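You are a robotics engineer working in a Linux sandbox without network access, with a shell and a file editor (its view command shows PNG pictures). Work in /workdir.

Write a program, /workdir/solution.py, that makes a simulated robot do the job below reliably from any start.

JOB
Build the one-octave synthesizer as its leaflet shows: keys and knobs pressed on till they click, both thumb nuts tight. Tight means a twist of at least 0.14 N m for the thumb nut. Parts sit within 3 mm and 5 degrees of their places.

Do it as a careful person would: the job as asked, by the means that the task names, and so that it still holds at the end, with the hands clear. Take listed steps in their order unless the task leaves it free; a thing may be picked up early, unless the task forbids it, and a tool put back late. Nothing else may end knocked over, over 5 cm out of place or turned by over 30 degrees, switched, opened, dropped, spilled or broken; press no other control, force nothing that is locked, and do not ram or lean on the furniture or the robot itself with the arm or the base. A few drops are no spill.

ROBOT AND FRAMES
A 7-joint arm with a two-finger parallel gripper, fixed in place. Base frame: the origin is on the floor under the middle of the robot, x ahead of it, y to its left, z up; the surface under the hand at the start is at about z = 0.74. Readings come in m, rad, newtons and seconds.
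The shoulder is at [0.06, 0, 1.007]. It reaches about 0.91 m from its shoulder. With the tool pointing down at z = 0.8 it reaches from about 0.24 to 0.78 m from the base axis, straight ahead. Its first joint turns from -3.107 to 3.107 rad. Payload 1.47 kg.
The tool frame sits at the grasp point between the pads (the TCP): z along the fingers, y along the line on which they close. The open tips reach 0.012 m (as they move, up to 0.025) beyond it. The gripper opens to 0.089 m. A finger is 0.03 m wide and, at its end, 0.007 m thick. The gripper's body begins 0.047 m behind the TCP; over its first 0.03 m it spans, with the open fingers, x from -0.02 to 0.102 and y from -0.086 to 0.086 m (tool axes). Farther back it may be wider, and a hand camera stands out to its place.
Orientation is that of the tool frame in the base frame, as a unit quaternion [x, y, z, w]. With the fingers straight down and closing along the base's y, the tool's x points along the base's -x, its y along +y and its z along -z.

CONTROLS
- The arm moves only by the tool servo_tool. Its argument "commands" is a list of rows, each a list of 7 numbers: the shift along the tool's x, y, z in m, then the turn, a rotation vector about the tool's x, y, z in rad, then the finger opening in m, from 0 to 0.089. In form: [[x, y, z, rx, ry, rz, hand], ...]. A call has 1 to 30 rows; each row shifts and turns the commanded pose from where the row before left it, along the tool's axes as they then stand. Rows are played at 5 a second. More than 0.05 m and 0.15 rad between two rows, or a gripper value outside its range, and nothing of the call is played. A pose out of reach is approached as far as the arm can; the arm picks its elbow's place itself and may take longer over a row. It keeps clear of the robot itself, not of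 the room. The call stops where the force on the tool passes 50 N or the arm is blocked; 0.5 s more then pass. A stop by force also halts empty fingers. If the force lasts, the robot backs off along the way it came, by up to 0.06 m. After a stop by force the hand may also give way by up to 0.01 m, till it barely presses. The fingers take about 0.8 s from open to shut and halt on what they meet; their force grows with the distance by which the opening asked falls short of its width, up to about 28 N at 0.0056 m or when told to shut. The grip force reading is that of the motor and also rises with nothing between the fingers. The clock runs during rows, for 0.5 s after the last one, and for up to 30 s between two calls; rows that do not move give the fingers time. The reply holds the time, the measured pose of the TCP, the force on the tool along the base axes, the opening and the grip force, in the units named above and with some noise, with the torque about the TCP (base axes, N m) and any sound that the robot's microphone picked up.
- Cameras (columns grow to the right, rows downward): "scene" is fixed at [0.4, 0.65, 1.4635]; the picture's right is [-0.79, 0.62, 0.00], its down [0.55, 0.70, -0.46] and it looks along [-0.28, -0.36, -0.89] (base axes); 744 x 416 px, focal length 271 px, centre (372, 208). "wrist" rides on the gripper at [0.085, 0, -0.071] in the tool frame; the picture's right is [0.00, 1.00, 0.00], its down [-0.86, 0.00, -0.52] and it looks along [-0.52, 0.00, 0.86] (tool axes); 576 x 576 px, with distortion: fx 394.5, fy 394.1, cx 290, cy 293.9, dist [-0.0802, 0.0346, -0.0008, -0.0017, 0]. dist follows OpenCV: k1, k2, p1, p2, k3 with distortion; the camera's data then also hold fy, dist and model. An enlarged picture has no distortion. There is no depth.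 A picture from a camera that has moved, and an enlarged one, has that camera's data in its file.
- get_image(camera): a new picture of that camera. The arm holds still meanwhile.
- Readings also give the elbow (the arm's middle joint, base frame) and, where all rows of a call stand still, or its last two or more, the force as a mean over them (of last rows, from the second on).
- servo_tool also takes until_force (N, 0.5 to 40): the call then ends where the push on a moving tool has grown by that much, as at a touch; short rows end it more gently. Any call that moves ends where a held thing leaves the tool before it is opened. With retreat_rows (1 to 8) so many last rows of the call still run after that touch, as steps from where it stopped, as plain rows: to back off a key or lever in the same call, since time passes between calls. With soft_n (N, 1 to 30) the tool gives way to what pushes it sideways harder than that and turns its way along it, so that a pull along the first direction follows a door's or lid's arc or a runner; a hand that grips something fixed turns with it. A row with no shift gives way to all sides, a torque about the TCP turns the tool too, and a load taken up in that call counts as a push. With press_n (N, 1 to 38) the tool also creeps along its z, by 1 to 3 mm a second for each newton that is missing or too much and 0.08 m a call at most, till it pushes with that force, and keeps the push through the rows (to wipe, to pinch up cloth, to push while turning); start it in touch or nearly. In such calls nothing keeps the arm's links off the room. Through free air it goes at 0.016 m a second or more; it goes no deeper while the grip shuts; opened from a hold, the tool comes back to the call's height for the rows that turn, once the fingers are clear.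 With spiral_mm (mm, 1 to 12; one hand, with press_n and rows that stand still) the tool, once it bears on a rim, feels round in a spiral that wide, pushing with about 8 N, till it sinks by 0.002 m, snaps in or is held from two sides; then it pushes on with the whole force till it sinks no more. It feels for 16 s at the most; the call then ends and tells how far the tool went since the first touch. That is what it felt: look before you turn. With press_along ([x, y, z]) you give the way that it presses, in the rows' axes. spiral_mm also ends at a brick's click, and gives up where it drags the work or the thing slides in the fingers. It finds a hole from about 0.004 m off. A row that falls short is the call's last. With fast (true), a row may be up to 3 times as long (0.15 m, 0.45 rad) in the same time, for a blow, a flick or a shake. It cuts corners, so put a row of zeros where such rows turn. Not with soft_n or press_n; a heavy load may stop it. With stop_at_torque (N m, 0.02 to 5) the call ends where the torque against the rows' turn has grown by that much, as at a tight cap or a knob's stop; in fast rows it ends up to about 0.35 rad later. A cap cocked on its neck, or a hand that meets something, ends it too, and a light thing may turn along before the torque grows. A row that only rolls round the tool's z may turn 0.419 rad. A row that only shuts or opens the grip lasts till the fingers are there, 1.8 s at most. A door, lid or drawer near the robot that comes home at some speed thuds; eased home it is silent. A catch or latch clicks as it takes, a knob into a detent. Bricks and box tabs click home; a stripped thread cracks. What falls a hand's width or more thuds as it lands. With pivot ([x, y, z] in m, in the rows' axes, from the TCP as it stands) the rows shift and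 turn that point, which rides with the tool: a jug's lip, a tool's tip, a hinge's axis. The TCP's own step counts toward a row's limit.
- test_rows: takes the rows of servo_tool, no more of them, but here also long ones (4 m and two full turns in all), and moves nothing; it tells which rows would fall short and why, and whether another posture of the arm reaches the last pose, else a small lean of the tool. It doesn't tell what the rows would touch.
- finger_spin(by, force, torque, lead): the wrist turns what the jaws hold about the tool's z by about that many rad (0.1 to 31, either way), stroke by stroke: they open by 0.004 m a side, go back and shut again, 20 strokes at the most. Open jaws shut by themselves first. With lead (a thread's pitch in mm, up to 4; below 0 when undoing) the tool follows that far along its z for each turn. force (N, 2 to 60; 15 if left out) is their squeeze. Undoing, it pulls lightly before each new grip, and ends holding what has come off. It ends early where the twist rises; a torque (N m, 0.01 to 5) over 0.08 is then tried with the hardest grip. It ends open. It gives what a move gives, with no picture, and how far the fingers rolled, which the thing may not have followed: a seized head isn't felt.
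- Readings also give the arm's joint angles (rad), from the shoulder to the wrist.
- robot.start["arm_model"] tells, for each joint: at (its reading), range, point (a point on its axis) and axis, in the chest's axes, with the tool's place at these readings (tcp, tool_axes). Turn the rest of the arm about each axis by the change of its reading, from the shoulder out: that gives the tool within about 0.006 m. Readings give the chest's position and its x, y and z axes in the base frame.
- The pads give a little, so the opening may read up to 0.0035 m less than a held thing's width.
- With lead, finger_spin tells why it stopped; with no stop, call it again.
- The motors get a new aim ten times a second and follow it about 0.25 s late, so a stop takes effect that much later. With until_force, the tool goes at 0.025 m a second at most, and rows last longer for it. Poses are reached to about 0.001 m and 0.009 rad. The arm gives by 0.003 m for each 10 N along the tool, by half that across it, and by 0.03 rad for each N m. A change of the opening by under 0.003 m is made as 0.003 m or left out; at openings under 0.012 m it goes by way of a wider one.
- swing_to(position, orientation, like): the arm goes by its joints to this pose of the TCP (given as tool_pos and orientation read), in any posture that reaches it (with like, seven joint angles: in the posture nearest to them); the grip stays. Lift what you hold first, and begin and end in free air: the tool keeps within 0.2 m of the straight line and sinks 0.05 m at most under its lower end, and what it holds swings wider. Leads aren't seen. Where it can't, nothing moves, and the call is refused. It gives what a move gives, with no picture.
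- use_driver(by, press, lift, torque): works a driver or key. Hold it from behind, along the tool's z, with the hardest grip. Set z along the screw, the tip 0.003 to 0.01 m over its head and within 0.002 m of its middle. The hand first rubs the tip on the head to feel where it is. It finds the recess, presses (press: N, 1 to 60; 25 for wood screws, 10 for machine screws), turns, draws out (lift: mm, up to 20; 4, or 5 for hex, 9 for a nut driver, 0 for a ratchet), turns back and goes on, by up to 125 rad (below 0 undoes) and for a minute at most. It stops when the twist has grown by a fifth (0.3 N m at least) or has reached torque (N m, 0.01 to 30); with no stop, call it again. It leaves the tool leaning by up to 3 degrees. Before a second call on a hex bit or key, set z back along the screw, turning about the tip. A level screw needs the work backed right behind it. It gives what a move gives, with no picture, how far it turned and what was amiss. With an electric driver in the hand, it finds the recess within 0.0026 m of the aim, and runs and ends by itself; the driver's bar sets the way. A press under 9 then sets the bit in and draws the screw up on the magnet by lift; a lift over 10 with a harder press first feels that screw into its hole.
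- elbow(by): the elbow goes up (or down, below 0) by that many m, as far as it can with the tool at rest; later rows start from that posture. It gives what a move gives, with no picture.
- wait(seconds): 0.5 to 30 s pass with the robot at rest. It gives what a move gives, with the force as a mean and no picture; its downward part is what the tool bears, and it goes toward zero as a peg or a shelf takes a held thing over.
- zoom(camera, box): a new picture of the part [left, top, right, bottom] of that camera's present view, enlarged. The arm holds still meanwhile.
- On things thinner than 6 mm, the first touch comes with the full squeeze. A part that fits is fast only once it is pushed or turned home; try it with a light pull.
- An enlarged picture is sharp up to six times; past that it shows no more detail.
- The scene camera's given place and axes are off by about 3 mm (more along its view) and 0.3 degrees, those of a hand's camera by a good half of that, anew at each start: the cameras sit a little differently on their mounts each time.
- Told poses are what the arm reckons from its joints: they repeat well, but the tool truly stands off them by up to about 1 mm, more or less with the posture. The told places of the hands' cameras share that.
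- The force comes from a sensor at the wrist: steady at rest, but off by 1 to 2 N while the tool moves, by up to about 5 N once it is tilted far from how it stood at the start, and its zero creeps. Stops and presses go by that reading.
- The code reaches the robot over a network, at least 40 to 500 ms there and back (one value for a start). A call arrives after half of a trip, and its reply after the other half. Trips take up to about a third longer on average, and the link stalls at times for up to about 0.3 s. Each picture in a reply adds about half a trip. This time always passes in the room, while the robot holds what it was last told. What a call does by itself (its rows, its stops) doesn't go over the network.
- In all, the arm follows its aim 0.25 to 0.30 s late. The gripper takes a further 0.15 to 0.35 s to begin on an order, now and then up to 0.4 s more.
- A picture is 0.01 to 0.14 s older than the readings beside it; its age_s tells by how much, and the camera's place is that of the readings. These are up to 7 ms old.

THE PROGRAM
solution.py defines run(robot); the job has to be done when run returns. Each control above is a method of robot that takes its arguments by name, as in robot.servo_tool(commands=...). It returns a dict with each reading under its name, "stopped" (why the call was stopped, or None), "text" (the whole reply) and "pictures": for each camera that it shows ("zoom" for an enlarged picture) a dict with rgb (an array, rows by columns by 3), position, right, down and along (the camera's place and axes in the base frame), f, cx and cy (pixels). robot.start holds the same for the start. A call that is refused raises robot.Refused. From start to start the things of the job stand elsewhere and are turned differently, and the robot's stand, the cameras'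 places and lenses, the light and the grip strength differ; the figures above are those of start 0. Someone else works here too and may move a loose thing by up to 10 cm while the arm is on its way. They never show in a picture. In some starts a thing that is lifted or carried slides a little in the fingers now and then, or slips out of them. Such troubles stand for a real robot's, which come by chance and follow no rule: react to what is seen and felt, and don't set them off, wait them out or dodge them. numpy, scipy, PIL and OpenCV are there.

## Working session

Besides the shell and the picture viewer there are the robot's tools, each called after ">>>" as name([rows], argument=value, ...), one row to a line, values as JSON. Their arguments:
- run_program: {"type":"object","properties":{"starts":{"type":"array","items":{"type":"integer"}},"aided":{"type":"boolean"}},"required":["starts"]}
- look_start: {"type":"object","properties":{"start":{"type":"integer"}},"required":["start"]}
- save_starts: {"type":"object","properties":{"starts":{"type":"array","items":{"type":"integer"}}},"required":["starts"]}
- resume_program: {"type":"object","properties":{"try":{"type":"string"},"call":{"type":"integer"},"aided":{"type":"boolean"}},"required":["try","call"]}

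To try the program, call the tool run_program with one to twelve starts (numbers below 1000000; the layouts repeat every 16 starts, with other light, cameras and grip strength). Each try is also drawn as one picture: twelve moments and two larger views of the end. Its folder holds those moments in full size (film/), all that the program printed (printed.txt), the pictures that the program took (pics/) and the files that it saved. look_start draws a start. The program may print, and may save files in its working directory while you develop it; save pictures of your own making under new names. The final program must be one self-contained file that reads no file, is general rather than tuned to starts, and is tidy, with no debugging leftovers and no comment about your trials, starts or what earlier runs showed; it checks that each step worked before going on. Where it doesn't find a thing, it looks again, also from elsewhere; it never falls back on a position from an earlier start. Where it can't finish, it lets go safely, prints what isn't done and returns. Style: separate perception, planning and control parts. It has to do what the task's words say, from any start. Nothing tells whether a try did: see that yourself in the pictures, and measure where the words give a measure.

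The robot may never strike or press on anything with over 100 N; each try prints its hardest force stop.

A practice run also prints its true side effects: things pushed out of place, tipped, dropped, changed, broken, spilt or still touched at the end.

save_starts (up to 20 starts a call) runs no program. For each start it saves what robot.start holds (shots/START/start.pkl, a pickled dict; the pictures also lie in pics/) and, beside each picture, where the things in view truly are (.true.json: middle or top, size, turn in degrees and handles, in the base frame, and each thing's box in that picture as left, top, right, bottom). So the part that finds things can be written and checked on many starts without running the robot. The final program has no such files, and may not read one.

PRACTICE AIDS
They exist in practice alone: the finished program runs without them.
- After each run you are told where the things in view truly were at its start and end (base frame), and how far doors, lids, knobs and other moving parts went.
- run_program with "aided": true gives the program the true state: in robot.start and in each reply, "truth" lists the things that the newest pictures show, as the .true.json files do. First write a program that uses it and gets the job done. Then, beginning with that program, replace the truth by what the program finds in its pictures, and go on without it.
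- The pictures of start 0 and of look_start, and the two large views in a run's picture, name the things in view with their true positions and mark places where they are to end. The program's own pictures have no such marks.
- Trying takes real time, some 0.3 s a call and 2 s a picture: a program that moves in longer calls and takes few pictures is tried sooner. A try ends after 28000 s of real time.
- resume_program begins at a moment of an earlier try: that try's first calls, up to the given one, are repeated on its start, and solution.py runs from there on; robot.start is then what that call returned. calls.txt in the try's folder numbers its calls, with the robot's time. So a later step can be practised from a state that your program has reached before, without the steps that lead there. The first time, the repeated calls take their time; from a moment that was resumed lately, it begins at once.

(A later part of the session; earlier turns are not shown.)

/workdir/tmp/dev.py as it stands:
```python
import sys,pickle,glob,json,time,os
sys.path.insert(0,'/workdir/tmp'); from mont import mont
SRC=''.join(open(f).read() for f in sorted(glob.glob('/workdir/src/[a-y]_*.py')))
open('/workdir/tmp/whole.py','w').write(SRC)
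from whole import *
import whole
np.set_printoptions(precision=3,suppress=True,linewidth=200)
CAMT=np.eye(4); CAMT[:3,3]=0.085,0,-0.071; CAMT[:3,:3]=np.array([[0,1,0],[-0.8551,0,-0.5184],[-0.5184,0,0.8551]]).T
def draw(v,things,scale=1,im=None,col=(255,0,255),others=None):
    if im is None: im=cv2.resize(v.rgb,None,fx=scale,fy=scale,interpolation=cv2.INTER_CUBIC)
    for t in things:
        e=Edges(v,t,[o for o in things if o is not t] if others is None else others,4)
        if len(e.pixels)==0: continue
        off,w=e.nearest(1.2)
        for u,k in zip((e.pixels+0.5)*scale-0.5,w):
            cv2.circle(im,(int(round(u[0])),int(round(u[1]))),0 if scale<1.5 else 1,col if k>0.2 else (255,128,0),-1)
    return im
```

```bash
cd /workdir && cat tmp/o.py; cat src/z_dev.py; cat tmp/x_drop.py; ls runs/023_start51 | head; grep -n 'panel' runs/023_start51/out.txt | head -60
```

```text
"""o.py run a b : compact out.txt between calls a and b"""
import sys,re
n=0; a,b=int(sys.argv[2]),int(sys.argv[3])
for l in open(f'/workdir/runs/{sys.argv[1]}/out.txt'):
    m=re.search(r'#(\d+)',l); n=int(m[1]) if m else n
    if a<=n<=b and not re.search(r'_follow_case|recover #|take_stock #|see_held|see_case|label',l):
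        print(re.sub(r' +',' ',re.sub(r'stopped in row \d+: the force on the tool.*?(snap|thud|$)',r'F \1',l.strip()))[:190])


# ---------------------------------------------------------------- development only
import sys as _sys, pickle as _pickle, time as _time, traceback as _tb
_LOG = []
def _fmt(x):
    if isinstance(x, Thing): return f"<{x.kind} {np.round(x.centre*1000,1)} up{np.round(x.pose[2,:3],2)} y{heading(x.pose[:3,1])/DEG:.1f}>"
    if isinstance(x, Grasp): return f"<w{x.width*1000:.1f} o{x.opening*1000:.0f} c{x.cost:.2f} k{x.skew/DEG:.0f}>"
    if isinstance(x, Step): return x.name
    return ''
class _Rec:
    def __init__(s, robot):
        s._r = robot; s.start = robot.start; s.Refused = robot.Refused; s.n = 0
        _LOG.append(('start', {}, s._strip(robot.start)))
    def _strip(s, r):
        r = dict(r); r.pop('text', None)
        if 'pictures' in r: r['pictures'] = {k: {a: b for a, b in p.items() if a != 'rgb'} for k, p in r['pictures'].items()}
        return r
    def __getattr__(s, name):
        def call(**k):
            try: r = getattr(s._r, name)(**k)
            except s._r.Refused as e:
                _LOG.append((name, k, str(e))); print('      REFUSED', name, str(e)[:200]); raise
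            _LOG.append((name, k, s._strip(r))); s.n += 1
            if r.get('stopped') or r.get('heard'):
                print(f"      #{s.n} {name} t{r.get('t')} z{r['tool_pos'][2]*1000-740.2:.1f} F{r['ft_force']} w{r['width']}", (r.get('stopped') or '')[:45], r.get('heard') or '')
            return r
        return call
def _trace(cls, name):
    f = getattr(cls, name)
    def g(self, *a, **k):
        print(f"  {name} #{_REC.n}", *[_fmt(x) for x in a]); return f(self, *a, **k)
    setattr(cls, name, g)
for _n in ('find_case','calibrate_camera','survey','pick','put_down','lower_into_place','press_home','tighten','recover','take_stock'):
    _trace(Job, _n)
_DUMP = []
def _pt(t): return (t.kind, len(t.shape.solids), t.pose, [s.drawing for s in t.shape.solids] if t.kind == 'leaflet' else None)
def _pv(v): return dict(n=v.n, mount=inverse(v.told) @ v.pose, hand=v.hand.pose, opening=v.opening)
_look = Arm.look
def _look2(self):
    v = _look(self); v.n = _REC.n; v.opening = max(self.width, 0); return v
Arm.look = _look2
_up = World.update
def _up2(w, views, needed):
    before = [_pt(t) for t in w.loose]; lost = w.lost; case = _pt(w.case); t0 = _time.process_time()
    _up(w, views, needed)
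    if not any(d['who'] == 'table' for d in _DUMP): _DUMP.append(dict(who='table', n=0, table={k: v for k, v in w.table.__dict__.items()}))
    _DUMP.append(dict(n=_REC.n, who='stock', views=[_pv(v) for v in views], before=before, loose=[_pt(t) for t in w.loose], fixtures=[_pt(t) for t in w.fixtures], needed=needed, lost=lost, case=case, portraits=[_pv(p) for p in w.portraits]))
    got = Counter(t.kind for t in w.loose)
    print('    stock', len(views), 'views; missing', dict(needed - got), 'extra', dict(got - needed), 'lost', lost, '->', w.lost, 'odd', [_fmt(t) for t in w.loose if not (t.grounded and (t.upright or t.kind == 'black key'))], 'cpu %.0f' % (_time.process_time() - t0))
World.update = _up2
_fl = World._find_lost
def _fl2(w, views):
    f = sorted(_fl(w, views), key=lambda r: -r.support); print('    search', [round(r.support, 2) for r in f[:4]], _fmt(f[0].thing) if f else '')
World._find_lost = _fl2
_fit = fit
def fit(view, thing, frame, reach, others=()):
    r = _fit(view, thing, frame, reach, others)
    f = _sys._getframe(1)
    while f.f_code.co_name in ('fit_on_table', '<genexpr>', '<listcomp>', 'tried'): f = f.f_back
    who = f.f_code.co_name
    if who not in ('things', 'is_gone', 'identify') and not (who == 'see_held' and not np.any(reach)): _note_fit(who, view, thing, r, frame, reach, others)
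    return r
def _note_fit(who, view, thing, r, frame, reach, others):
    d = difference(frame, r.thing.pose @ inverse(thing.pose) @ frame)
    print(f"    fit #{_REC.n} {who} {r.thing.kind} s{r.support:.2f} mm{np.round(d[:3]*1000,1)} deg{np.round(d[3:]/DEG,1)}")
    _DUMP.append(dict(n=_REC.n, who=who, view=_pv(view), thing=_pt(thing), out=_pt(r.thing), support=r.support, frame=frame, reach=reach, others=[_pt(o) for o in others]))
_id = identify
def identify(view, thing, others):
    r = _id(view, thing, others); _note_fit('inspect', view, thing, r, shift(*thing.centre), None, others); return r
_us = Job.underside
def _us2(self):
    r = _us(self); p = inverse(self.world.case.pose) @ self.arm.pose @ self.arm.held.pose; s = STEPS[self.done]
    print(f"    at #{_REC.n} off{np.round(p[:2,3]*1000-s.place[:2],1)} z{r.min():.1f}..{r.max():.1f}"); return r
Job.underside = _us2
_ld = label_darkness
def label_darkness(*a):
    r = _ld(*a); print('    label', a[2], r); return r
_KEEP = False
_run = run
def run(robot):
    global _REC
    _REC = _Rec(robot); real = _sys.stdout; t0 = _time.process_time()
    np.set_printoptions(suppress=True, linewidth=200)
    if not _KEEP: _sys.stdout = open('out.txt', 'w', buffering=1)
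    try: _run(_REC)
    except Exception:
        if _KEEP: raise
        print(_tb.format_exc())
    finally:
        if not _KEEP:
            print('cpu', _time.process_time() - t0); _sys.stdout = real
            _pickle.dump(_LOG, open('log.pkl', 'wb')); _pickle.dump(_DUMP, open('dump.pkl', 'wb'))
            L = [l.strip()[:110] for l in open('out.txt') if not l.startswith(' ')]
            print(' | '.join(L[-6:])[-300:])

_P, _F, _MAX, _KINDS = 0.35, (0.45, 1.0), 12, None
_travel = Job.travel
_state = {}
def _travel2(self, goal):
    arm = self.arm
    rng = _state.setdefault('rng', np.random.default_rng(int(abs(_REC.start['pictures']['wrist']['rgb'].sum())) % 100000))
    who = _sys._getframe(1).f_code.co_name
    if arm.held and who == 'lower_into_place' and (not _KINDS or arm.held.kind in _KINDS) and _state.get('n', 0) < _MAX and _state.get('last') != self.done and rng.random() < _P:
        first, stops = self.planner.route(arm.joints, arm.aim, goal, arm.width, arm.held, self.obstacles())
        if stops and len(stops) == 1:
            _state['n'] = _state.get('n', 0) + 1; _state['last'] = self.done
            arm.move(first); j0 = arm.joints; f = rng.uniform(*_F)
            length = gap(first, stops[0][0])[0]; f0 = max(0.0, f - 0.05 / max(length, 0.05))
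            a, b = [j0 + x * (stops[0][1] - j0) for x in (f0, f)]
            pa, pb = [self.kinematics.forward(x)[0] for x in (a, b)]
            if f0 > 0.02: arm.swing(pa, a)
            pb = shift(*pb[:3, 3] - arm.aim[:3, 3]) @ arm.aim
            rows = arm._rows(arm.aim, pb, 0.014)
            for r in rows: r[6] = min(arm.width + 0.008, 0.089)
            print('DROP', arm.held.kind, _REC.n, np.round(transform(inverse(self.world.case.pose), pb[:3, 3]) * 1000))
            arm.aim = pb; arm._note(arm.robot.servo_tool(commands=np.array(rows).tolist()))
            arm._note(arm.robot.servo_tool(commands=[[0] * 7])); arm._note(arm.robot.wait(seconds=1.0)); arm._check_hold()
    return _travel(self, goal)
Job.travel = _travel2
calls.txt
dump.pkl
film
film.png
log.pkl
out.txt
pics
printed.txt
solution.py
353:  pick #1048 <panel [579.6 165.7 746.2] up[0. 0. 1.] y40.9> <w56.0 o72 c0.00 k0>
354:    fit #1052 inspect panel s0.98 mm[-0.1  0.3  0. ] deg[0. 0. 0.]
355:    fit #1057 see_gripped panel s0.81 mm[0.3 0.6 0. ] deg[0. 0. 0.]
357:panel: the panel slipped out of the fingers
361:    search [1.05, 1.05, 1.05, 1.05] <panel [573.2 159.5 746.2] up[-0.  0.  1.] y41.0>
362:    stock 4 views; missing {} extra {} lost panel -> None odd [] cpu 15
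363:  pick #1072 <panel [573.2 159.6 746.2] up[0. 0. 1.] y41.0> <w56.0 o72 c0.00 k0>
364:    fit #1076 inspect panel s0.98 mm[0.1 0.2 0. ] deg[0. 0. 0.]
365:    fit #1081 see_gripped panel s0.79 mm[0.1 0.2 0. ] deg[0. 0. 0.]
366:  lower_into_place #1082 panel
368:panel: the panel slipped out of the fingers
372:    search [0.84, 0.84, 0.84, 0.84] <panel [454.8 400.6 797.3] up[ 0.    0.63 -0.78] y45.1>
373:    stock 4 views; missing {} extra {} lost panel -> None odd ['<panel [454.8 400.6 797.3] up[ 0.    0.63 -0.78] y45.1>'] cpu 9
374:  pick #1098 <panel [454.8 400.6 797.3] up[ 0.    0.63 -0.78] y45.1> <w51.2 o67 c2.40 k0>
375:    fit #1102 inspect panel s1.00 mm[ 0.4 -0.4  0.5] deg[ 0.   0.1 -0. ]
378:panel: the panel slipped out of the fingers
382:    search [0.6, 0.59, np.float64(0.56), 0.56] <panel [452.8 403.8 805.3] up[ 0.01  0.93 -0.37] y-135.2>
383:    stock 4 views; missing {} extra {} lost panel -> None odd ['<panel [452.8 403.8 805.3] up[ 0.01  0.93 -0.37] y-135.2>'] cpu 16
384:  pick #1123 <panel [452.8 403.8 805.3] up[ 0.01  0.93 -0.37] y-135.2> <w32.1 o48 c2.40 k0>
385:    fit #1128 inspect panel s0.65 mm[-0.4 -2.2  2.2] deg[-1.7  4.1  0. ]
387:panel: the fingers didn't get the panel
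391:    search [0.68, 0.67, 0.64, 0.63] <panel [450.6 396.1 803.5] up[-0.  1.  0.] y163.9>
392:    stock 4 views; missing {} extra {} lost panel -> None odd ['<panel [450.6 396.1 803.5] up[-0.  1.  0.] y163.9>'] cpu 16
393:  pick #1150 <panel [450.6 396.1 803.5] up[-0.  1.  0.] y163.9> <w12.0 o28 c4.10 k0>
394:    fit #1155 inspect panel s0.96 mm[0.  0.1 0.1] deg[0.1 0.2 0.1]
396:panel: there is no free spot on the table
399:panel: there is no free spot on the table
402:panel: there is no free spot on the table
405:panel: there is no free spot on the table
408:panel: there is no free spot on the table
411:panel: there is no free spot on the table
414:panel: there is no free spot on the table
417:panel: there is no free spot on the table
420:panel: there is no free spot on the table
423:panel: there is no free spot on the table
426:panel: there is no free spot on the table
429:panel: there is no free spot on the table
432:panel: there is no free spot on the table
435:panel: there is no free spot on the table
438:panel: there is no free spot on the table
441:panel: there is no free spot on the table
444:panel: there is no free spot on the table
447:panel: there is no free spot on the table
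450:panel: there is no free spot on the table
453:panel: there is no free spot on the table
456:panel: there is no free spot on the table
459:panel: there is no free spot on the table
462:panel: there is no free spot on the table
465:panel: there is no free spot on the table
468:panel: there is no free spot on the table
471:panel: there is no free spot on the table
472:Gave up: the panel can't be fitted
476:Not done: panel, left thumb nut, right thumb nut, red knob, yellow knob, green knob, blue knob
```

```bash
cd /workdir && python3 tmp/o.py 023_start51 1040 1160; echo; grep -n 'panel' runs/023_start49/out.txt | grep -v 'no free spot' | head -40
```

```text
pick #1048 <panel [579.6 165.7 746.2] up[0. 0. 1.] y40.9> <w56.0 o72 c0.00 k0>
fit #1052 inspect panel s0.98 mm[-0.1 0.3 0. ] deg[0. 0. 0.]
fit #1057 see_gripped panel s0.81 mm[0.3 0.6 0. ] deg[0. 0. 0.]
#1058 servo_tool t1534.4 z63.3 F[0.3, -1.5, -1.0] w0.0456 stopped in row 2: the held thing left the too
panel: the panel slipped out of the fingers
search [1.05, 1.05, 1.05, 1.05] <panel [573.2 159.5 746.2] up[-0. 0. 1.] y41.0>
stock 4 views; missing {} extra {} lost panel -> None odd [] cpu 15
pick #1072 <panel [573.2 159.6 746.2] up[0. 0. 1.] y41.0> <w56.0 o72 c0.00 k0>
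fit #1076 inspect panel s0.98 mm[0.1 0.2 0. ] deg[0. 0. 0.]
fit #1081 see_gripped panel s0.79 mm[0.1 0.2 0. ] deg[0. 0. 0.]
lower_into_place #1082 panel
#1084 swing_to t1579.4 z109.5 F[0.3, -1.7, -0.5] w0.038 the held thing left the tool; the commanded p
panel: the panel slipped out of the fingers
search [0.84, 0.84, 0.84, 0.84] <panel [454.8 400.6 797.3] up[ 0. 0.63 -0.78] y45.1>
stock 4 views; missing {} extra {} lost panel -> None odd ['<panel [454.8 400.6 797.3] up[ 0. 0.63 -0.78] y45.1>'] cpu 9
pick #1098 <panel [454.8 400.6 797.3] up[ 0. 0.63 -0.78] y45.1> <w51.2 o67 c2.40 k0>
fit #1102 inspect panel s1.00 mm[ 0.4 -0.4 0.5] deg[ 0. 0.1 -0. ]
put_down #1108
#1109 servo_tool t1623.7 z129.4 F[0.4, -1.6, -1.0] w0.0304 stopped in row 2: the held thing left the too
panel: the panel slipped out of the fingers
search [0.6, 0.59, np.float64(0.56), 0.56] <panel [452.8 403.8 805.3] up[ 0.01 0.93 -0.37] y-135.2>
stock 4 views; missing {} extra {} lost panel -> None odd ['<panel [452.8 403.8 805.3] up[ 0.01 0.93 -0.37] y-135.2>'] cpu 16
pick #1123 <panel [452.8 403.8 805.3] up[ 0.01 0.93 -0.37] y-135.2> <w32.1 o48 c2.40 k0>
fit #1128 inspect panel s0.65 mm[-0.4 -2.2 2.2] deg[-1.7 4.1 0. ]
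#1134 servo_tool t1678.3 z71.6 F[-2.8, -3.6, -0.1] w0.0199 F 
panel: the fingers didn't get the panel
search [0.68, 0.67, 0.64, 0.63] <panel [450.6 396.1 803.5] up[-0. 1. 0.] y163.9>
stock 4 views; missing {} extra {} lost panel -> None odd ['<panel [450.6 396.1 803.5] up[-0. 1. 0.] y163.9>'] cpu 16
pick #1150 <panel [450.6 396.1 803.5] up[-0. 1. 0.] y163.9> <w12.0 o28 c4.10 k0>
fit #1155 inspect panel s0.96 mm[0. 0.1 0.1] deg[0.1 0.2 0.1]

309:  pick #929 <panel [733.3 -34.4 746.2] up[0. 0. 1.] y-155.4> <w56.0 o72 c0.00 k0>
310:    fit #933 inspect panel s1.00 mm[ 0.8 -0.5  0. ] deg[ 0.   0.  -0.1]
311:    fit #938 see_gripped panel s0.88 mm[0.1 0.6 0. ] deg[ 0.  0. -0.]
312:  lower_into_place #939 panel
313:DROP panel 941 [ 59.  35. 105.]
314:panel: the panel slipped out of the fingers
318:    search [0.96, 0.96, 0.96, 0.96] <panel [628.7 243.4 746.2] up[-0. -0.  1.] y6.8>
319:    stock 4 views; missing {} extra {} lost panel -> None odd [] cpu 14
320:  pick #957 <panel [628.5 243.4 746.2] up[0. 0. 1.] y6.9> <w56.0 o65 c2.20 k0>
321:    fit #962 inspect panel s1.00 mm[ 0.6 -0.1  0. ] deg[ 0.   0.  -0.1]
322:    fit #967 see_gripped panel s0.93 mm[ 0.4 -0.1  0. ] deg[0.  0.  0.2]
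324:  pick #974 <panel [657.8 163.8 746.2] up[0. 0. 1.] y-50.0> <w56.0 o72 c0.00 k0>
325:    fit #978 inspect panel s0.99 mm[-0.2 -0.3  0. ] deg[ 0.   0.  -0.3]
326:    fit #983 see_gripped panel s0.87 mm[0.2 0.1 0. ] deg[0.  0.  0.1]
327:  lower_into_place #984 panel
329:panel: the panel slipped out of the fingers
333:    search [0.86, 0.86, 0.86, 0.86] <panel [495.3 288.8 797.4] up[-0.    0.63 -0.77] y45.1>
334:    stock 4 views; missing {} extra {} lost panel -> None odd ['<panel [495.3 288.8 797.4] up[-0.    0.63 -0.77] y45.1>'] cpu 13
335:  pick #1000 <panel [495.3 288.8 797.4] up[-0.    0.63 -0.77] y45.1> <w51.0 o67 c2.45 k0>
336:    fit #1004 inspect panel s1.00 mm[ 0.8 -0.6  0.8] deg[ 0.2  0.  -0. ]
338:panel: the fingers didn't get the panel
342:    search [0.67, 0.66, 0.65, 0.62] <panel [498.4 288.1 801.5] up[-0.    0.99  0.15] y-134.2>
343:    stock 4 views; missing {} extra {} lost panel -> None odd ['<panel [498.4 288.1 801.5] up[-0.    0.99  0.15] y-134.2>'] cpu 17
344:  pick #1026 <panel [498.4 288.1 801.5] up[-0.    0.99  0.15] y-134.2> <w16.7 o33 c4.15 k0>
345:    fit #1031 inspect panel s1.00 mm[-2.5 -3.4  1.3] deg[-5.5  5.  -0. ]
423:Gave up: the panel can't be fitted
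427:Not done: panel, left thumb nut, right thumb nut, red knob, yellow knob, green knob, blue knob
```

```bash
cd /workdir && cat src/b_kit.py && cat src/a_geometry.py
```

```text
# ======================================================================================================
# The kit. In the case's frame x runs to the right along the keyboard and y to the back, with the origin
# on the table under the middle of the rear row of pins. A part's origin is the middle of its underside.
# ======================================================================================================

KEY_PITCH = 23.5
BLACK_X = [(i - 3) * KEY_PITCH for i in (0, 1, 3, 4, 5)]
WHITE_X = [(i - 3.5) * KEY_PITCH for i in range(8)]
WHITE_ORDER = ["CF key", "DGA key", "EB key", "CF key", "DGA key", "DGA key", "EB key", "END key"]
KNOB_X = {"red knob": -60, "yellow knob": -20, "green knob": 20, "blue knob": 60}
STUD_X = [-106.5, 106.5]
ROUND = ["thumb nut", *KNOB_X]


def white_key(tail_left, tail_right):
    return Shape([box(-11.25, 11.25, -57.25, -15.7, 0, 18), box(tail_left, tail_right, -15.7, 57.25, 0, 18)])


def black_key():
    cap = Solid(rectangle(-6, 6, -35.75, 13.3), rectangle(-5.2, 5.2, -31.75, 13.3), 18, 28)
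    return Shape([box(-6, 6, -35.75, 35.75, 0, 18), cap])


def knob():
    return Shape([cylinder(0, 0, 9.6, 0, 15.4), cylinder(0, 0, 9.6, 15.4, 17.8, top_radius=7.0)])


def panel():
    rings = [(x, 9, 12, radius) for x in KNOB_X.values() for radius in (4, 10.5, 13)]
    return Shape([box(-117.5, 117.5, -28, 28, 0, 12)], rings + [(x, 6, 12, 3.1) for x in STUD_X], spacing=3)


def empty_case():
    walls = [box(-117.5, -95.5, -109.5, 50.5, 0, 35), box(95.5, 117.5, -109.5, 50.5, 0, 35),
             box(-95.4, 95.4, 14, 50.5, 0, 35), box(-95.4, 95.4, -109.5, -104.5, 0, 22),
             box(-95.4, 95.4, -104.5, 14, 0, 16)]
    pins = [cylinder(x, y, 2, 16, 25) for xs, ys in ((WHITE_X, (0, -83)), (BLACK_X, (0, -48)))
            for x in xs for y in ys]
    posts = [cylinder(x, 30, 3, 35, 58) for x in KNOB_X.values()] + [cylinder(x, 27, 2.5, 35, 57) for x in STUD_X]
    return Shape(walls + pins + posts, spacing=3)


SHAPES = {"case": empty_case(), "panel": panel(), "black key": black_key(), "CF key": white_key(-11.25, 4.75),
          "DGA key": white_key(-4.75, 4.75), "EB key": white_key(-4.75, 11.25),
          "END key": Shape([box(-11.25, 11.25, -57.25, 57.25, 0, 18)]),
          "thumb nut": Shape([cylinder(0, 0, 10.5, 4, 15), cylinder(0, 0, 6.3, 0, 4)],
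                             [(0, 0, 0, 2.8), (0, 0, 15, 2.8)]),
          **{kind: knob() for kind in KNOB_X}}
# The room that the leaflet takes up; it leans back from the line y = 0.
LEAFLET = Shape([Solid(rectangle(-209, 209, -9, 200), rectangle(-209, 209, 147, 200), 0, 270)], spacing=12)


@dataclass(frozen=True)
class Fitting:
    """How a kind of part is held and put on. Heights are those of its underside above the table, in mm."""
    pinch: tuple  # where the finger tips hold it, in its own frame
    yaws: tuple  # the directions of the camera side in that frame, in degrees
    hover: float  # just clear of everything under it
    engaged: float  # it only gets this low with its holes on their pins
    release: float
    press_y: float = 0  # where it is pressed, from its middle
    forces: tuple = ()  # the pushes to try until it clicks


ANY_WAY = tuple(range(90, 450, 30))
FITTINGS = {"black key": Fitting((0, 0, 15), (90,), 36, 24.5, 20, -8, (12, 18, 26)),
            "panel": Fitting((0, 0, 6), (0, 180), 65, 50, 40.5, -14),
            "thumb nut": Fitting((0, 0, 4), ANY_WAY, 64, 55, 50.5),
            **dict.fromkeys(WHITE_ORDER, Fitting((0, -33, 12.5), (90,), 48, 24.5, 22, -33, (14, 20, 28))),
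            **dict.fromkeys(KNOB_X, Fitting((0, 0, 4), ANY_WAY, 65, 54, 49.5, 0, (24, 30, 36)))}


@dataclass(frozen=True)
class Step:
    name: str
    kind: str
    place: tuple  # in the case's frame, mm

    def pose(self, case, height=None):
        """The part's pose in its place, or at a height straight above it."""
        x, y, z = self.place
        return case.pose @ shift(x * MM, y * MM, (z if height is None else height) * MM)


STEPS = [*(Step(f"black key {i + 1}", "black key", (x, -24, 16)) for i, x in enumerate(BLACK_X)),
         *(Step(f"white key {i + 1} ({note})", kind, (x, -45.5, 16))
           for i, (note, kind, x) in enumerate(zip("CDEFGABC", WHITE_ORDER, WHITE_X))),
         Step("panel", "panel", (0, 21, 35)),
         *(Step(f"{side} thumb nut", "thumb nut", (x, 27, 47)) for side, x in zip(("left", "right"), STUD_X)),
         *(Step(kind, kind, (x, 30, 48)) for kind, x in KNOB_X.items())]


@cache
def assembly(count):
    """The case with the parts of the first steps on it."""
    solids, circles = list(SHAPES["case"].solids), []
    for step in STEPS[:count]:
        solids += [solid.moved(*step.place) for solid in SHAPES[step.kind].solids]
        circles += [np.add(circle, (*step.place, 0)) for circle in SHAPES[step.kind].circles if circle[2]]
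    return Shape(solids, circles, spacing=3)


def lying(thing, x, y, yaw=0.0):
    """The thing turned by `yaw` and set on the table with its centre over (x, y)."""
    thing = thing.at(turn(z=yaw) @ thing.pose)
    return thing.moved([*(x, y) - thing.centre[:2], TABLE_Z - thing.corners[:, 2].min()])


def settled(thing):
    """The thing tilted and lowered till it rests on the table."""
    thing = thing.levelled()
    middle = transform(thing.pose, thing.shape.bulk.mean(0))
    corners = thing.corners - middle
    slopes = np.array(list(product(np.arange(-20, 21) / 200, repeat=2)))
    heights = (-corners[:, 2] - slopes @ corners[:, :2].T).max(1)
    best = np.argmin(heights + 0.5 * MM * np.linalg.norm(slopes, axis=1))
    tilted = thing.at(inverse(upending([*-slopes[best], 1])) @ thing.pose)
    return lying(tilted, *thing.centre[:2])


@cache
def rests(kind, fallen=False):
    """A thing of this kind in each of the ways in which it is laid out, or in which it can lie after a fall."""
    rolls = [0, 90, -90] if kind == "black key" else [0]
    if fallen and kind != "panel":
        rolls = [0, 90, 180] if kind in ROUND else [0, 90, -90, 180]
    things = [Thing(kind, SHAPES[kind], turn(y=roll * DEG)) for roll in rolls]
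    return [settled(thing) if kind in WHITE_ORDER else thing for thing in things]


def tip_length(opening):
    """How far the finger tips reach beyond the TCP."""
    return np.interp(opening / MM, [0, 12, 22, 35, 56, 72, 89], [24.3, 25.2, 25.3, 24.6, 21.9, 17.9, 12.5]) * MM


@cache
def hand_shape(opening):
    """The hand in the tool's frame, for an opening in whole millimetres."""
    tip, inner = tip_length(opening * MM) / MM, opening / 2
    elbow = 53 + 0.375 * opening
    solids = [box(-22, 32, -52, 52, -75, -47), box(-22, 32, -52, 52, -150, -75), cylinder(0, 0, 46, -260, -130),
              box(-55, -22, -19, 19, -118, -76), box(32, 100, -15, 15, -105, -62), box(100, 112, -15, 15, -105, -72)]
    for side in (-1, 1):
        def outline(half_width, near, far):
            return rectangle(-half_width, half_width, *sorted([side * near, side * far]))

        solids += [Solid(outline(15, inner, inner + 7), outline(15, inner, inner + 7), tip - 13, tip),
                   Solid(outline(14, inner, inner + 18), outline(14, inner, inner + 13.5), tip - 36, tip - 13),
                   Solid(outline(16, 15, elbow), outline(15, inner + 1, inner + 19), -45, tip - 36),
                   Solid(outline(16, 15, elbow), outline(16, 15, elbow), -68, -45)]
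    return Shape(solids, spacing=5)


def hand(pose, opening):
    return Thing("hand", hand_shape(round(opening / MM)), pose)


"""Builds the one-octave synthesizer from the parts that lie on the table.

The file has five parts: geometry, the kit, perception, planning and control; the job itself comes last.
Poses are 4 x 4 matrices in the base frame. Lengths are in metres, except in the drawings of shapes (mm).
"""
import re
from collections import Counter
from contextlib import suppress
from dataclasses import dataclass, replace
from functools import cache, cached_property
from itertools import product

import cv2
import numpy as np
from scipy import ndimage
from scipy.optimize import least_squares
from scipy.spatial.transform import Rotation

# ======================================================================================================
# Geometry
# ======================================================================================================

MM = 0.001
DEG = np.pi / 180
TABLE_Z = 0.7402
TABLE_SIZE = 1.0, 0.68
UP = np.array([0.0, 0.0, 1.0])


def shift(x=0.0, y=0.0, z=0.0):
    pose = np.eye(4)
    pose[:3, 3] = x, y, z
    return pose


def turn(x=0.0, y=0.0, z=0.0):
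    """The pose that turns by the rotation vector (x, y, z)."""
    pose = np.eye(4)
    pose[:3, :3] = cv2.Rodrigues(np.array([x, y, z], float))[0]
    return pose


def nudge(twist):
    return shift(*twist[:3]) @ turn(*twist[3:])


def swivel(point, angle):
    """The pose that turns about the upright line through a point."""
    return shift(*point) @ turn(z=angle) @ shift(*-point)


def inverse(pose):
    result = np.eye(4)
    result[:3, :3] = pose[:3, :3].T
    result[:3, 3] = -pose[:3, 3] @ pose[:3, :3]
    return result


def trued(pose):
    """The pose without the rounding errors that pile up in a rotation matrix."""
    return shift(*pose[:3, 3]) @ turn(*Rotation.from_matrix(pose[:3, :3]).as_rotvec())


def transform(pose, points):
    return np.asarray(points) @ pose[:3, :3].T + pose[:3, 3]


def difference(start, end):
    """The shift and the rotation vector that lead from one pose to another, in the axes of the first."""
    step = inverse(start) @ end
    return np.r_[step[:3, 3], Rotation.from_matrix(step[:3, :3]).as_rotvec()]


def gap(start, end):
    """The distance and the angle between two poses."""
    twist = difference(start, end)
    return np.linalg.norm(twist[:3]), np.linalg.norm(twist[3:])


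def heading(vector):
    return np.arctan2(vector[1], vector[0])


def wrap(angle):
    return (angle + np.pi) % (2 * np.pi) - np.pi


def unit(vectors):
    return vectors / (np.linalg.norm(vectors, axis=-1, keepdims=True) + 1e-12)


def upending(axis):
    """The least turn that makes an axis point up."""
    return turn(*Rotation.align_vectors([UP], [axis])[0].as_rotvec())


def hand_down(yaw, pitch=0.0, roll=0.0):
    """The tool pointing down with its camera side along `yaw`; a pitch above zero raises the camera."""
    return turn(z=yaw) @ turn(x=np.pi + roll) @ turn(y=pitch)


class Solid:
    """A convex body between a lower and an upper outline, both counter-clockwise seen from above.

    Its upright edges may be `rounded` and its top edges `domed`; such edges only show where they are its outline.
    """

    def __init__(self, lower, upper, z0, z1, rounded=False, domed=False):
        n = len(lower)
        low, high = np.c_[lower, np.full(n, z0)] * MM, np.c_[upper, np.full(n, z1)] * MM
        sides = unit(np.cross(np.roll(low, -1, 0) - low, high - low))
        self.drawing = lower, upper, z0, z1, rounded, domed
        self.corners = np.vstack([low, high])
        self.normals = np.vstack([sides, -UP, UP])
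        self.offsets = np.r_[(sides * low).sum(1), -z0 * MM, z1 * MM]
        self.edges = []
        for i in range(n):
            j = (i + 1) % n
            self.edges += [(low[i], low[j], sides[i], -UP, False), (high[i], high[j], sides[i], UP, domed),
                           (low[j], high[j], sides[i], sides[j], rounded)]

    def moved(self, x, y, z):
        lower, upper, z0, z1, *finish = self.drawing
        return Solid(lower + (x, y), upper + (x, y), z0 + z, z1 + z, *finish)

    def distance(self, points):
        """How far the points are outside the farthest face; negative inside."""
        return (points @ self.normals.T - self.offsets).max(-1)

    def hides(self, points, eye):
        """Tells for each point whether its line of sight passes through the solid."""
        outside = points @ self.normals.T - self.offsets + 0.1 * MM
        rate = (eye - points) @ self.normals.T
        crossing = -outside / np.where(np.abs(rate) < 1e-12, 1e-12, rate)
        enter = np.where(rate < 0, crossing, 0).max(1)
        leave = np.where(rate >= 0, crossing, 1).min(1)
        return np.maximum(enter, 0) < leave


def rectangle(x0, x1, y0, y1):
    return np.array([[x0, y0], [x1, y0], [x1, y1], [x0, y1]], float)


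def box(x0, x1, y0, y1, z0, z1):
    return Solid(rectangle(x0, x1, y0, y1), rectangle(x0, x1, y0, y1), z0, z1)


def cylinder(x, y, radius, z0, z1, top_radius=None):
    angles = np.linspace(0, 2 * np.pi, 24 if radius > 3 else 12, endpoint=False)
    circle = np.c_[np.cos(angles), np.sin(angles)]
    return Solid([x, y] + radius * circle, [x, y] + (top_radius or radius) * circle, z0, z1, True, bool(top_radius))


class Shape:
    """Solids, and circles drawn on them, with points along all edges that a camera can see."""

    def __init__(self, solids, circles=(), spacing=2.0):
        self.solids, self.circles = solids, circles
        self.corners = np.vstack([solid.corners for solid in solids])
        self.low, self.high = self.corners.min(0), self.corners.max(0)
        self.centre = (self.low + self.high) / 2
        samples = []
        for solid in solids:
            own = np.vstack([self._sample(*edge, spacing * MM) for edge in solid.edges])
            for other in solids:
                if other is not solid:
                    own = own[other.distance(own[:, :3]) > 0.01 * MM]
            samples.append(own)
        for x, y, z, radius in circles:
            rim = cylinder(x, y, radius, z - 1, z).edges[1::3] if z else cylinder(x, y, radius, 0, 1).edges[::3]
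            for start, end, _, normal, _ in rim:
                samples.append(self._sample(start, end, normal, normal, False, spacing * MM))
        samples = np.vstack(samples)
        self.points, self.tangents, self.face_a, self.face_b = np.split(samples[:, :12], 4, axis=1)
        self.rounded = samples[:, 12] > 0

    def contains(self, points):
        return np.min([solid.distance(points) for solid in self.solids], axis=0) < 0.2 * MM

    @cached_property
    def bulk(self):
        """Points that fill the shape evenly."""
        counts = np.int32((self.high - self.low) / (2 * MM)) + 2
        points = np.stack(np.meshgrid(*map(np.linspace, self.low, self.high, counts)), -1).reshape(-1, 3)
        return points[self.contains(points)]

    @staticmethod
    def _sample(start, end, face_a, face_b, rounded, spacing):
        count = max(1, round(np.linalg.norm(end - start) / spacing))
        points = start + np.outer((np.arange(count) + 0.5) / count, end - start)
        return np.c_[points, np.tile(np.r_[unit(end - start), face_a, face_b, rounded], (count, 1))]


@dataclass(eq=False)
class Thing:
    """A shape at a place."""
    kind: str
    shape: Shape
    pose: np.ndarray
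    evidence: float = 0.0  # that it points the way its pose says, where its shape doesn't tell

    @property
    def centre(self):
        return transform(self.pose, self.shape.centre)

    @property
    def corners(self):
        return transform(self.pose, self.shape.corners)

    @property
    def points(self):
        return transform(self.pose, self.shape.points)

    @property
    def upright(self):
        return self.pose[2, 2] > 0.97

    @property
    def grounded(self):
        """Tells whether it lies on the table, rather than on or against something."""
        return np.abs(self.pose[2, :3]).max() > np.cos(6.5 * DEG) and self.corners[:, 2].min() < TABLE_Z + 3 * MM

    def at(self, pose):
        return replace(self, pose=pose)

    def moved(self, offset):
        return self.at(shift(*offset) @ self.pose)

    def levelled(self):
        """The thing turned about its centre so that the axis nearest to upright is upright."""
        axis = self.pose[:3, np.abs(self.pose[2, :3]).argmax()]
        return self.at(shift(*self.centre) @ upending(axis * np.sign(axis[2])) @ shift(*-self.centre) @ self.pose)

    def hides(self, points, eye):
        """Tells for each point whether its line of sight passes through the thing."""
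        points, eye = (transform(inverse(self.pose), place) for place in (points, eye))
        hidden = np.zeros(len(points), bool)
        for solid in self.shape.solids:
            hidden[~hidden] = solid.hides(points[~hidden], eye)
        return hidden

    def distance(self, points, far=0.1):
        """How near the nearest of the points comes, up to `far`."""
        local = transform(inverse(self.pose), points)
        local = local[((local > self.shape.low - far) & (local < self.shape.high + far)).all(1)]
        return min(solid.distance(local).min(initial=far) for solid in self.shape.solids) if len(local) else far
```

```bash
cd /workdir && cat tmp/st.py; cat tmp/d.py; python3 tmp/st.py 400 023_start51:1098 023_start51:1123 023_start51:1150
```

```text
"""st.py size run:n ... : the stock views after call n, with odd things drawn"""
from d import *
size=int(sys.argv[1]); ims=[]; labs=[]
for a in sys.argv[2:]:
    run,n=a.split(':'); d=[d for d in dump(run) if d['who']=='stock' and d['n']>=int(n)][0]
    for x in d['views'][-2:]:
        v=V(run,x); ims.append(crop(v,[t for t in map(T,d['loose']) if t.kind==d['lost']],(288,230),200,size)); labs.append(f"{run[-2:]} {x['n']}")
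mont(ims,1500//size,'tmp/m.png',None,labs)
"""helpers round dump.pkl"""
from dev import *
import replay as R
def dump(run): return pickle.load(open(f'/workdir/runs/{run}/dump.pkl','rb'))
_N={len(assembly(i).solids):i for i in range(21)}
def T(t):
    k,ns,pose,dr=t
    return Thing(k,assembly(_N.get(ns,0)) if k=='case' else LEAFLET if k=='leaflet' else SHAPES[k],pose)
@cache
def _calls(run): return R.calls(run)
def V(run,d):
    v=View(dict(_calls(run)[d['n']][2]['pictures']['wrist'],rgb=R.pic(run,d['n'])),d['mount']); v.hand=hand(d['hand'],d['opening']); v.n=d['n']; return v
def table(run):
    t=Table.__new__(Table); t.__dict__.update([d for d in dump(run) if d['who']=='table'][0]['table']); return t
def crop(v,things,c=None,half=None,size=480,g=1.0,others=None):
    if half is None: half,c=288,(288,288)
    s=size/(2*half); im=cv2.resize(v.rgb,None,fx=s,fy=s,interpolation=cv2.INTER_CUBIC); im=np.uint8(255*(im/255.)**g)
    im=draw(v,things,s,im,others=others); c=np.clip(np.int32(c),half,576-half)
    x,y=int((c[0]-half)*s),int((c[1]-half)*s); return im[y:y+size,x:x+size]
if __name__=='__main__':
    # d.py size half run:n:who[:k] ...
    size,half=int(sys.argv[1]),int(sys.argv[2]); ims=[]; labs=[]
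    for a in sys.argv[3:]:
        run,n,who,*k=a.split(':'); ds=[d for d in dump(run) if d['n']==int(n) and d['who']==who]; d=ds[int(k[0]) if k else 0]
        v=V(run,d['view']); t=T(d['out']); ims.append(crop(v,[t],v.project(t.centre),half,size,others=[T(o) for o in d['others']])); labs.append(f"{n} {who} {d['support']:.2f}")
    mont(ims,min(len(ims),max(1,1500//size)),'tmp/m.png',None,labs)
```

View /workdir/tmp/m.png

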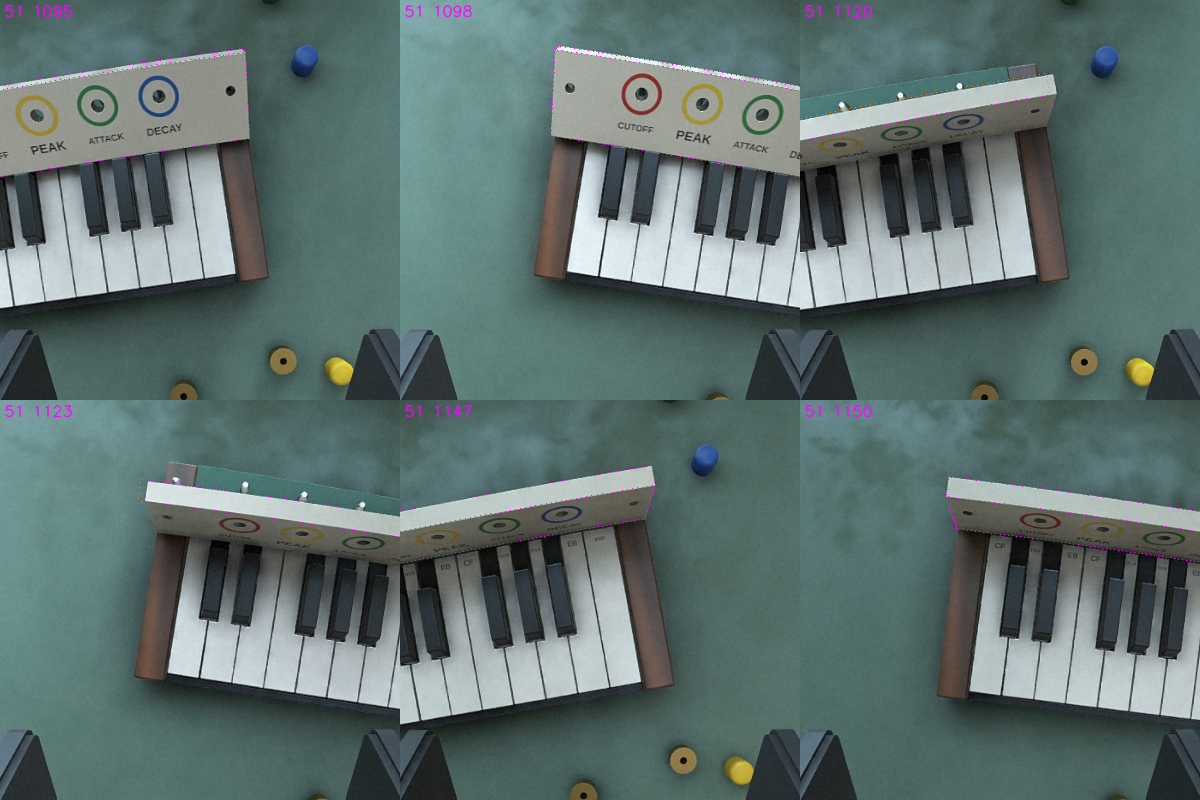

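```bash
cd /workdir && cat tmp/t27.py; for r in runs/018_* runs/019_* runs/02[0-3]_*; do echo -n "$(basename $r): "; python3 - "$r" <<'E'
import sys,re
L=open(sys.argv[1]+'/out.txt').read().split('\n')
o=[];drop=False;last=''
for i,l in enumerate(L):
    if l.startswith('DROP'): drop=True
    m=re.match(r'  (\w+) #',l)
    if m: last=m[1]
    if 'slipped out' in l and not l.startswith(' '):
        if not drop: o.append(l.split('the ')[1].split(' slipped')[0]+'/'+last[:4])
        drop=False
print(o)
E
done
```

```text
from d import *
import re
for run in sys.argv[1:] or sorted(os.listdir('runs')):
    if not os.path.exists(f'runs/{run}/log.pkl') or not os.path.exists(f'runs/{run}/out.txt') or run<'017': continue
    txt=open(f'runs/{run}/out.txt').read()
    for m in re.finditer(r'the ([\w ]+) slipped.*\n.*#(\d+)',txt):
        L=R.calls(run); n=int(m[2]); print(run,m[1],n)
        g=max(i for i in range(n) if L[i][0]=='get_image')
        for i in range(g-1,n+1):
            r=L[i][2]
            if 'tool_pos' in r: print('    ',i,L[i][0],r['t'],np.round(np.array(r['tool_pos'])*1000-(0,0,740)),r['width'],(r['stopped'] or '')[:70],r.get('heard'))
        old=[t['centre'] for i in range(1,n) for t in L[i][2].get('truth') or []]; seen=set()
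        for i in range(n,min(len(L),n+45)):
            for t in L[i][2].get('truth') or []:
                if np.linalg.norm(np.array(old)-t['centre'],axis=1).min()>0.003 and not seen: seen.add(1); print('   ->',i,t)
018_start32: []
018_start33: ['DGA key/lowe', 'EB key/pick']
018_start34: []
018_start40: ['black key/lowe']
019_start35: []
019_start36: []
019_start37: []
019_start38: []
019_start39: ['DGA key/lowe', 'DGA key/lowe']
019_start41: []
019_start42: []
019_start43: []
019_start44: []
019_start45: []
019_start46: []
019_start47: []
020_start42: 021_start35: []
021_start36: []
021_start37: []
021_start39: ['black key/pick']
021_start41: []
021_start43: ['black key/put_', 'black key/put_', 'panel/pick']
021_start46: ['black key/lowe', 'black key/put_', 'thumb nut/pick']
022_start48: []
022_start49: ['DGA key/lowe']
022_start50: ['DGA key/lowe', 'EB key/lowe', 'EB key/put_']
022_start51: ['black key/lowe']
023_start48: []
023_start49: ['black key/pick', 'panel/lowe']
023_start50: ['thumb nut/put_', 'green knob/put_', 'blue knob/lowe']
023_start51: ['black key/put_', 'black key/pick', 'black key/lowe', 'black key/pick', 'CF key/pick', 'CF key/lowe', 'panel/pick', 'panel/lowe', 'panel/put_']Traceback (most recent call last):
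  File "<stdin>", line 2, in <module>
FileNotFoundError: [Errno 2] No such file or directory: 'runs/020_start42/out.txt'
```

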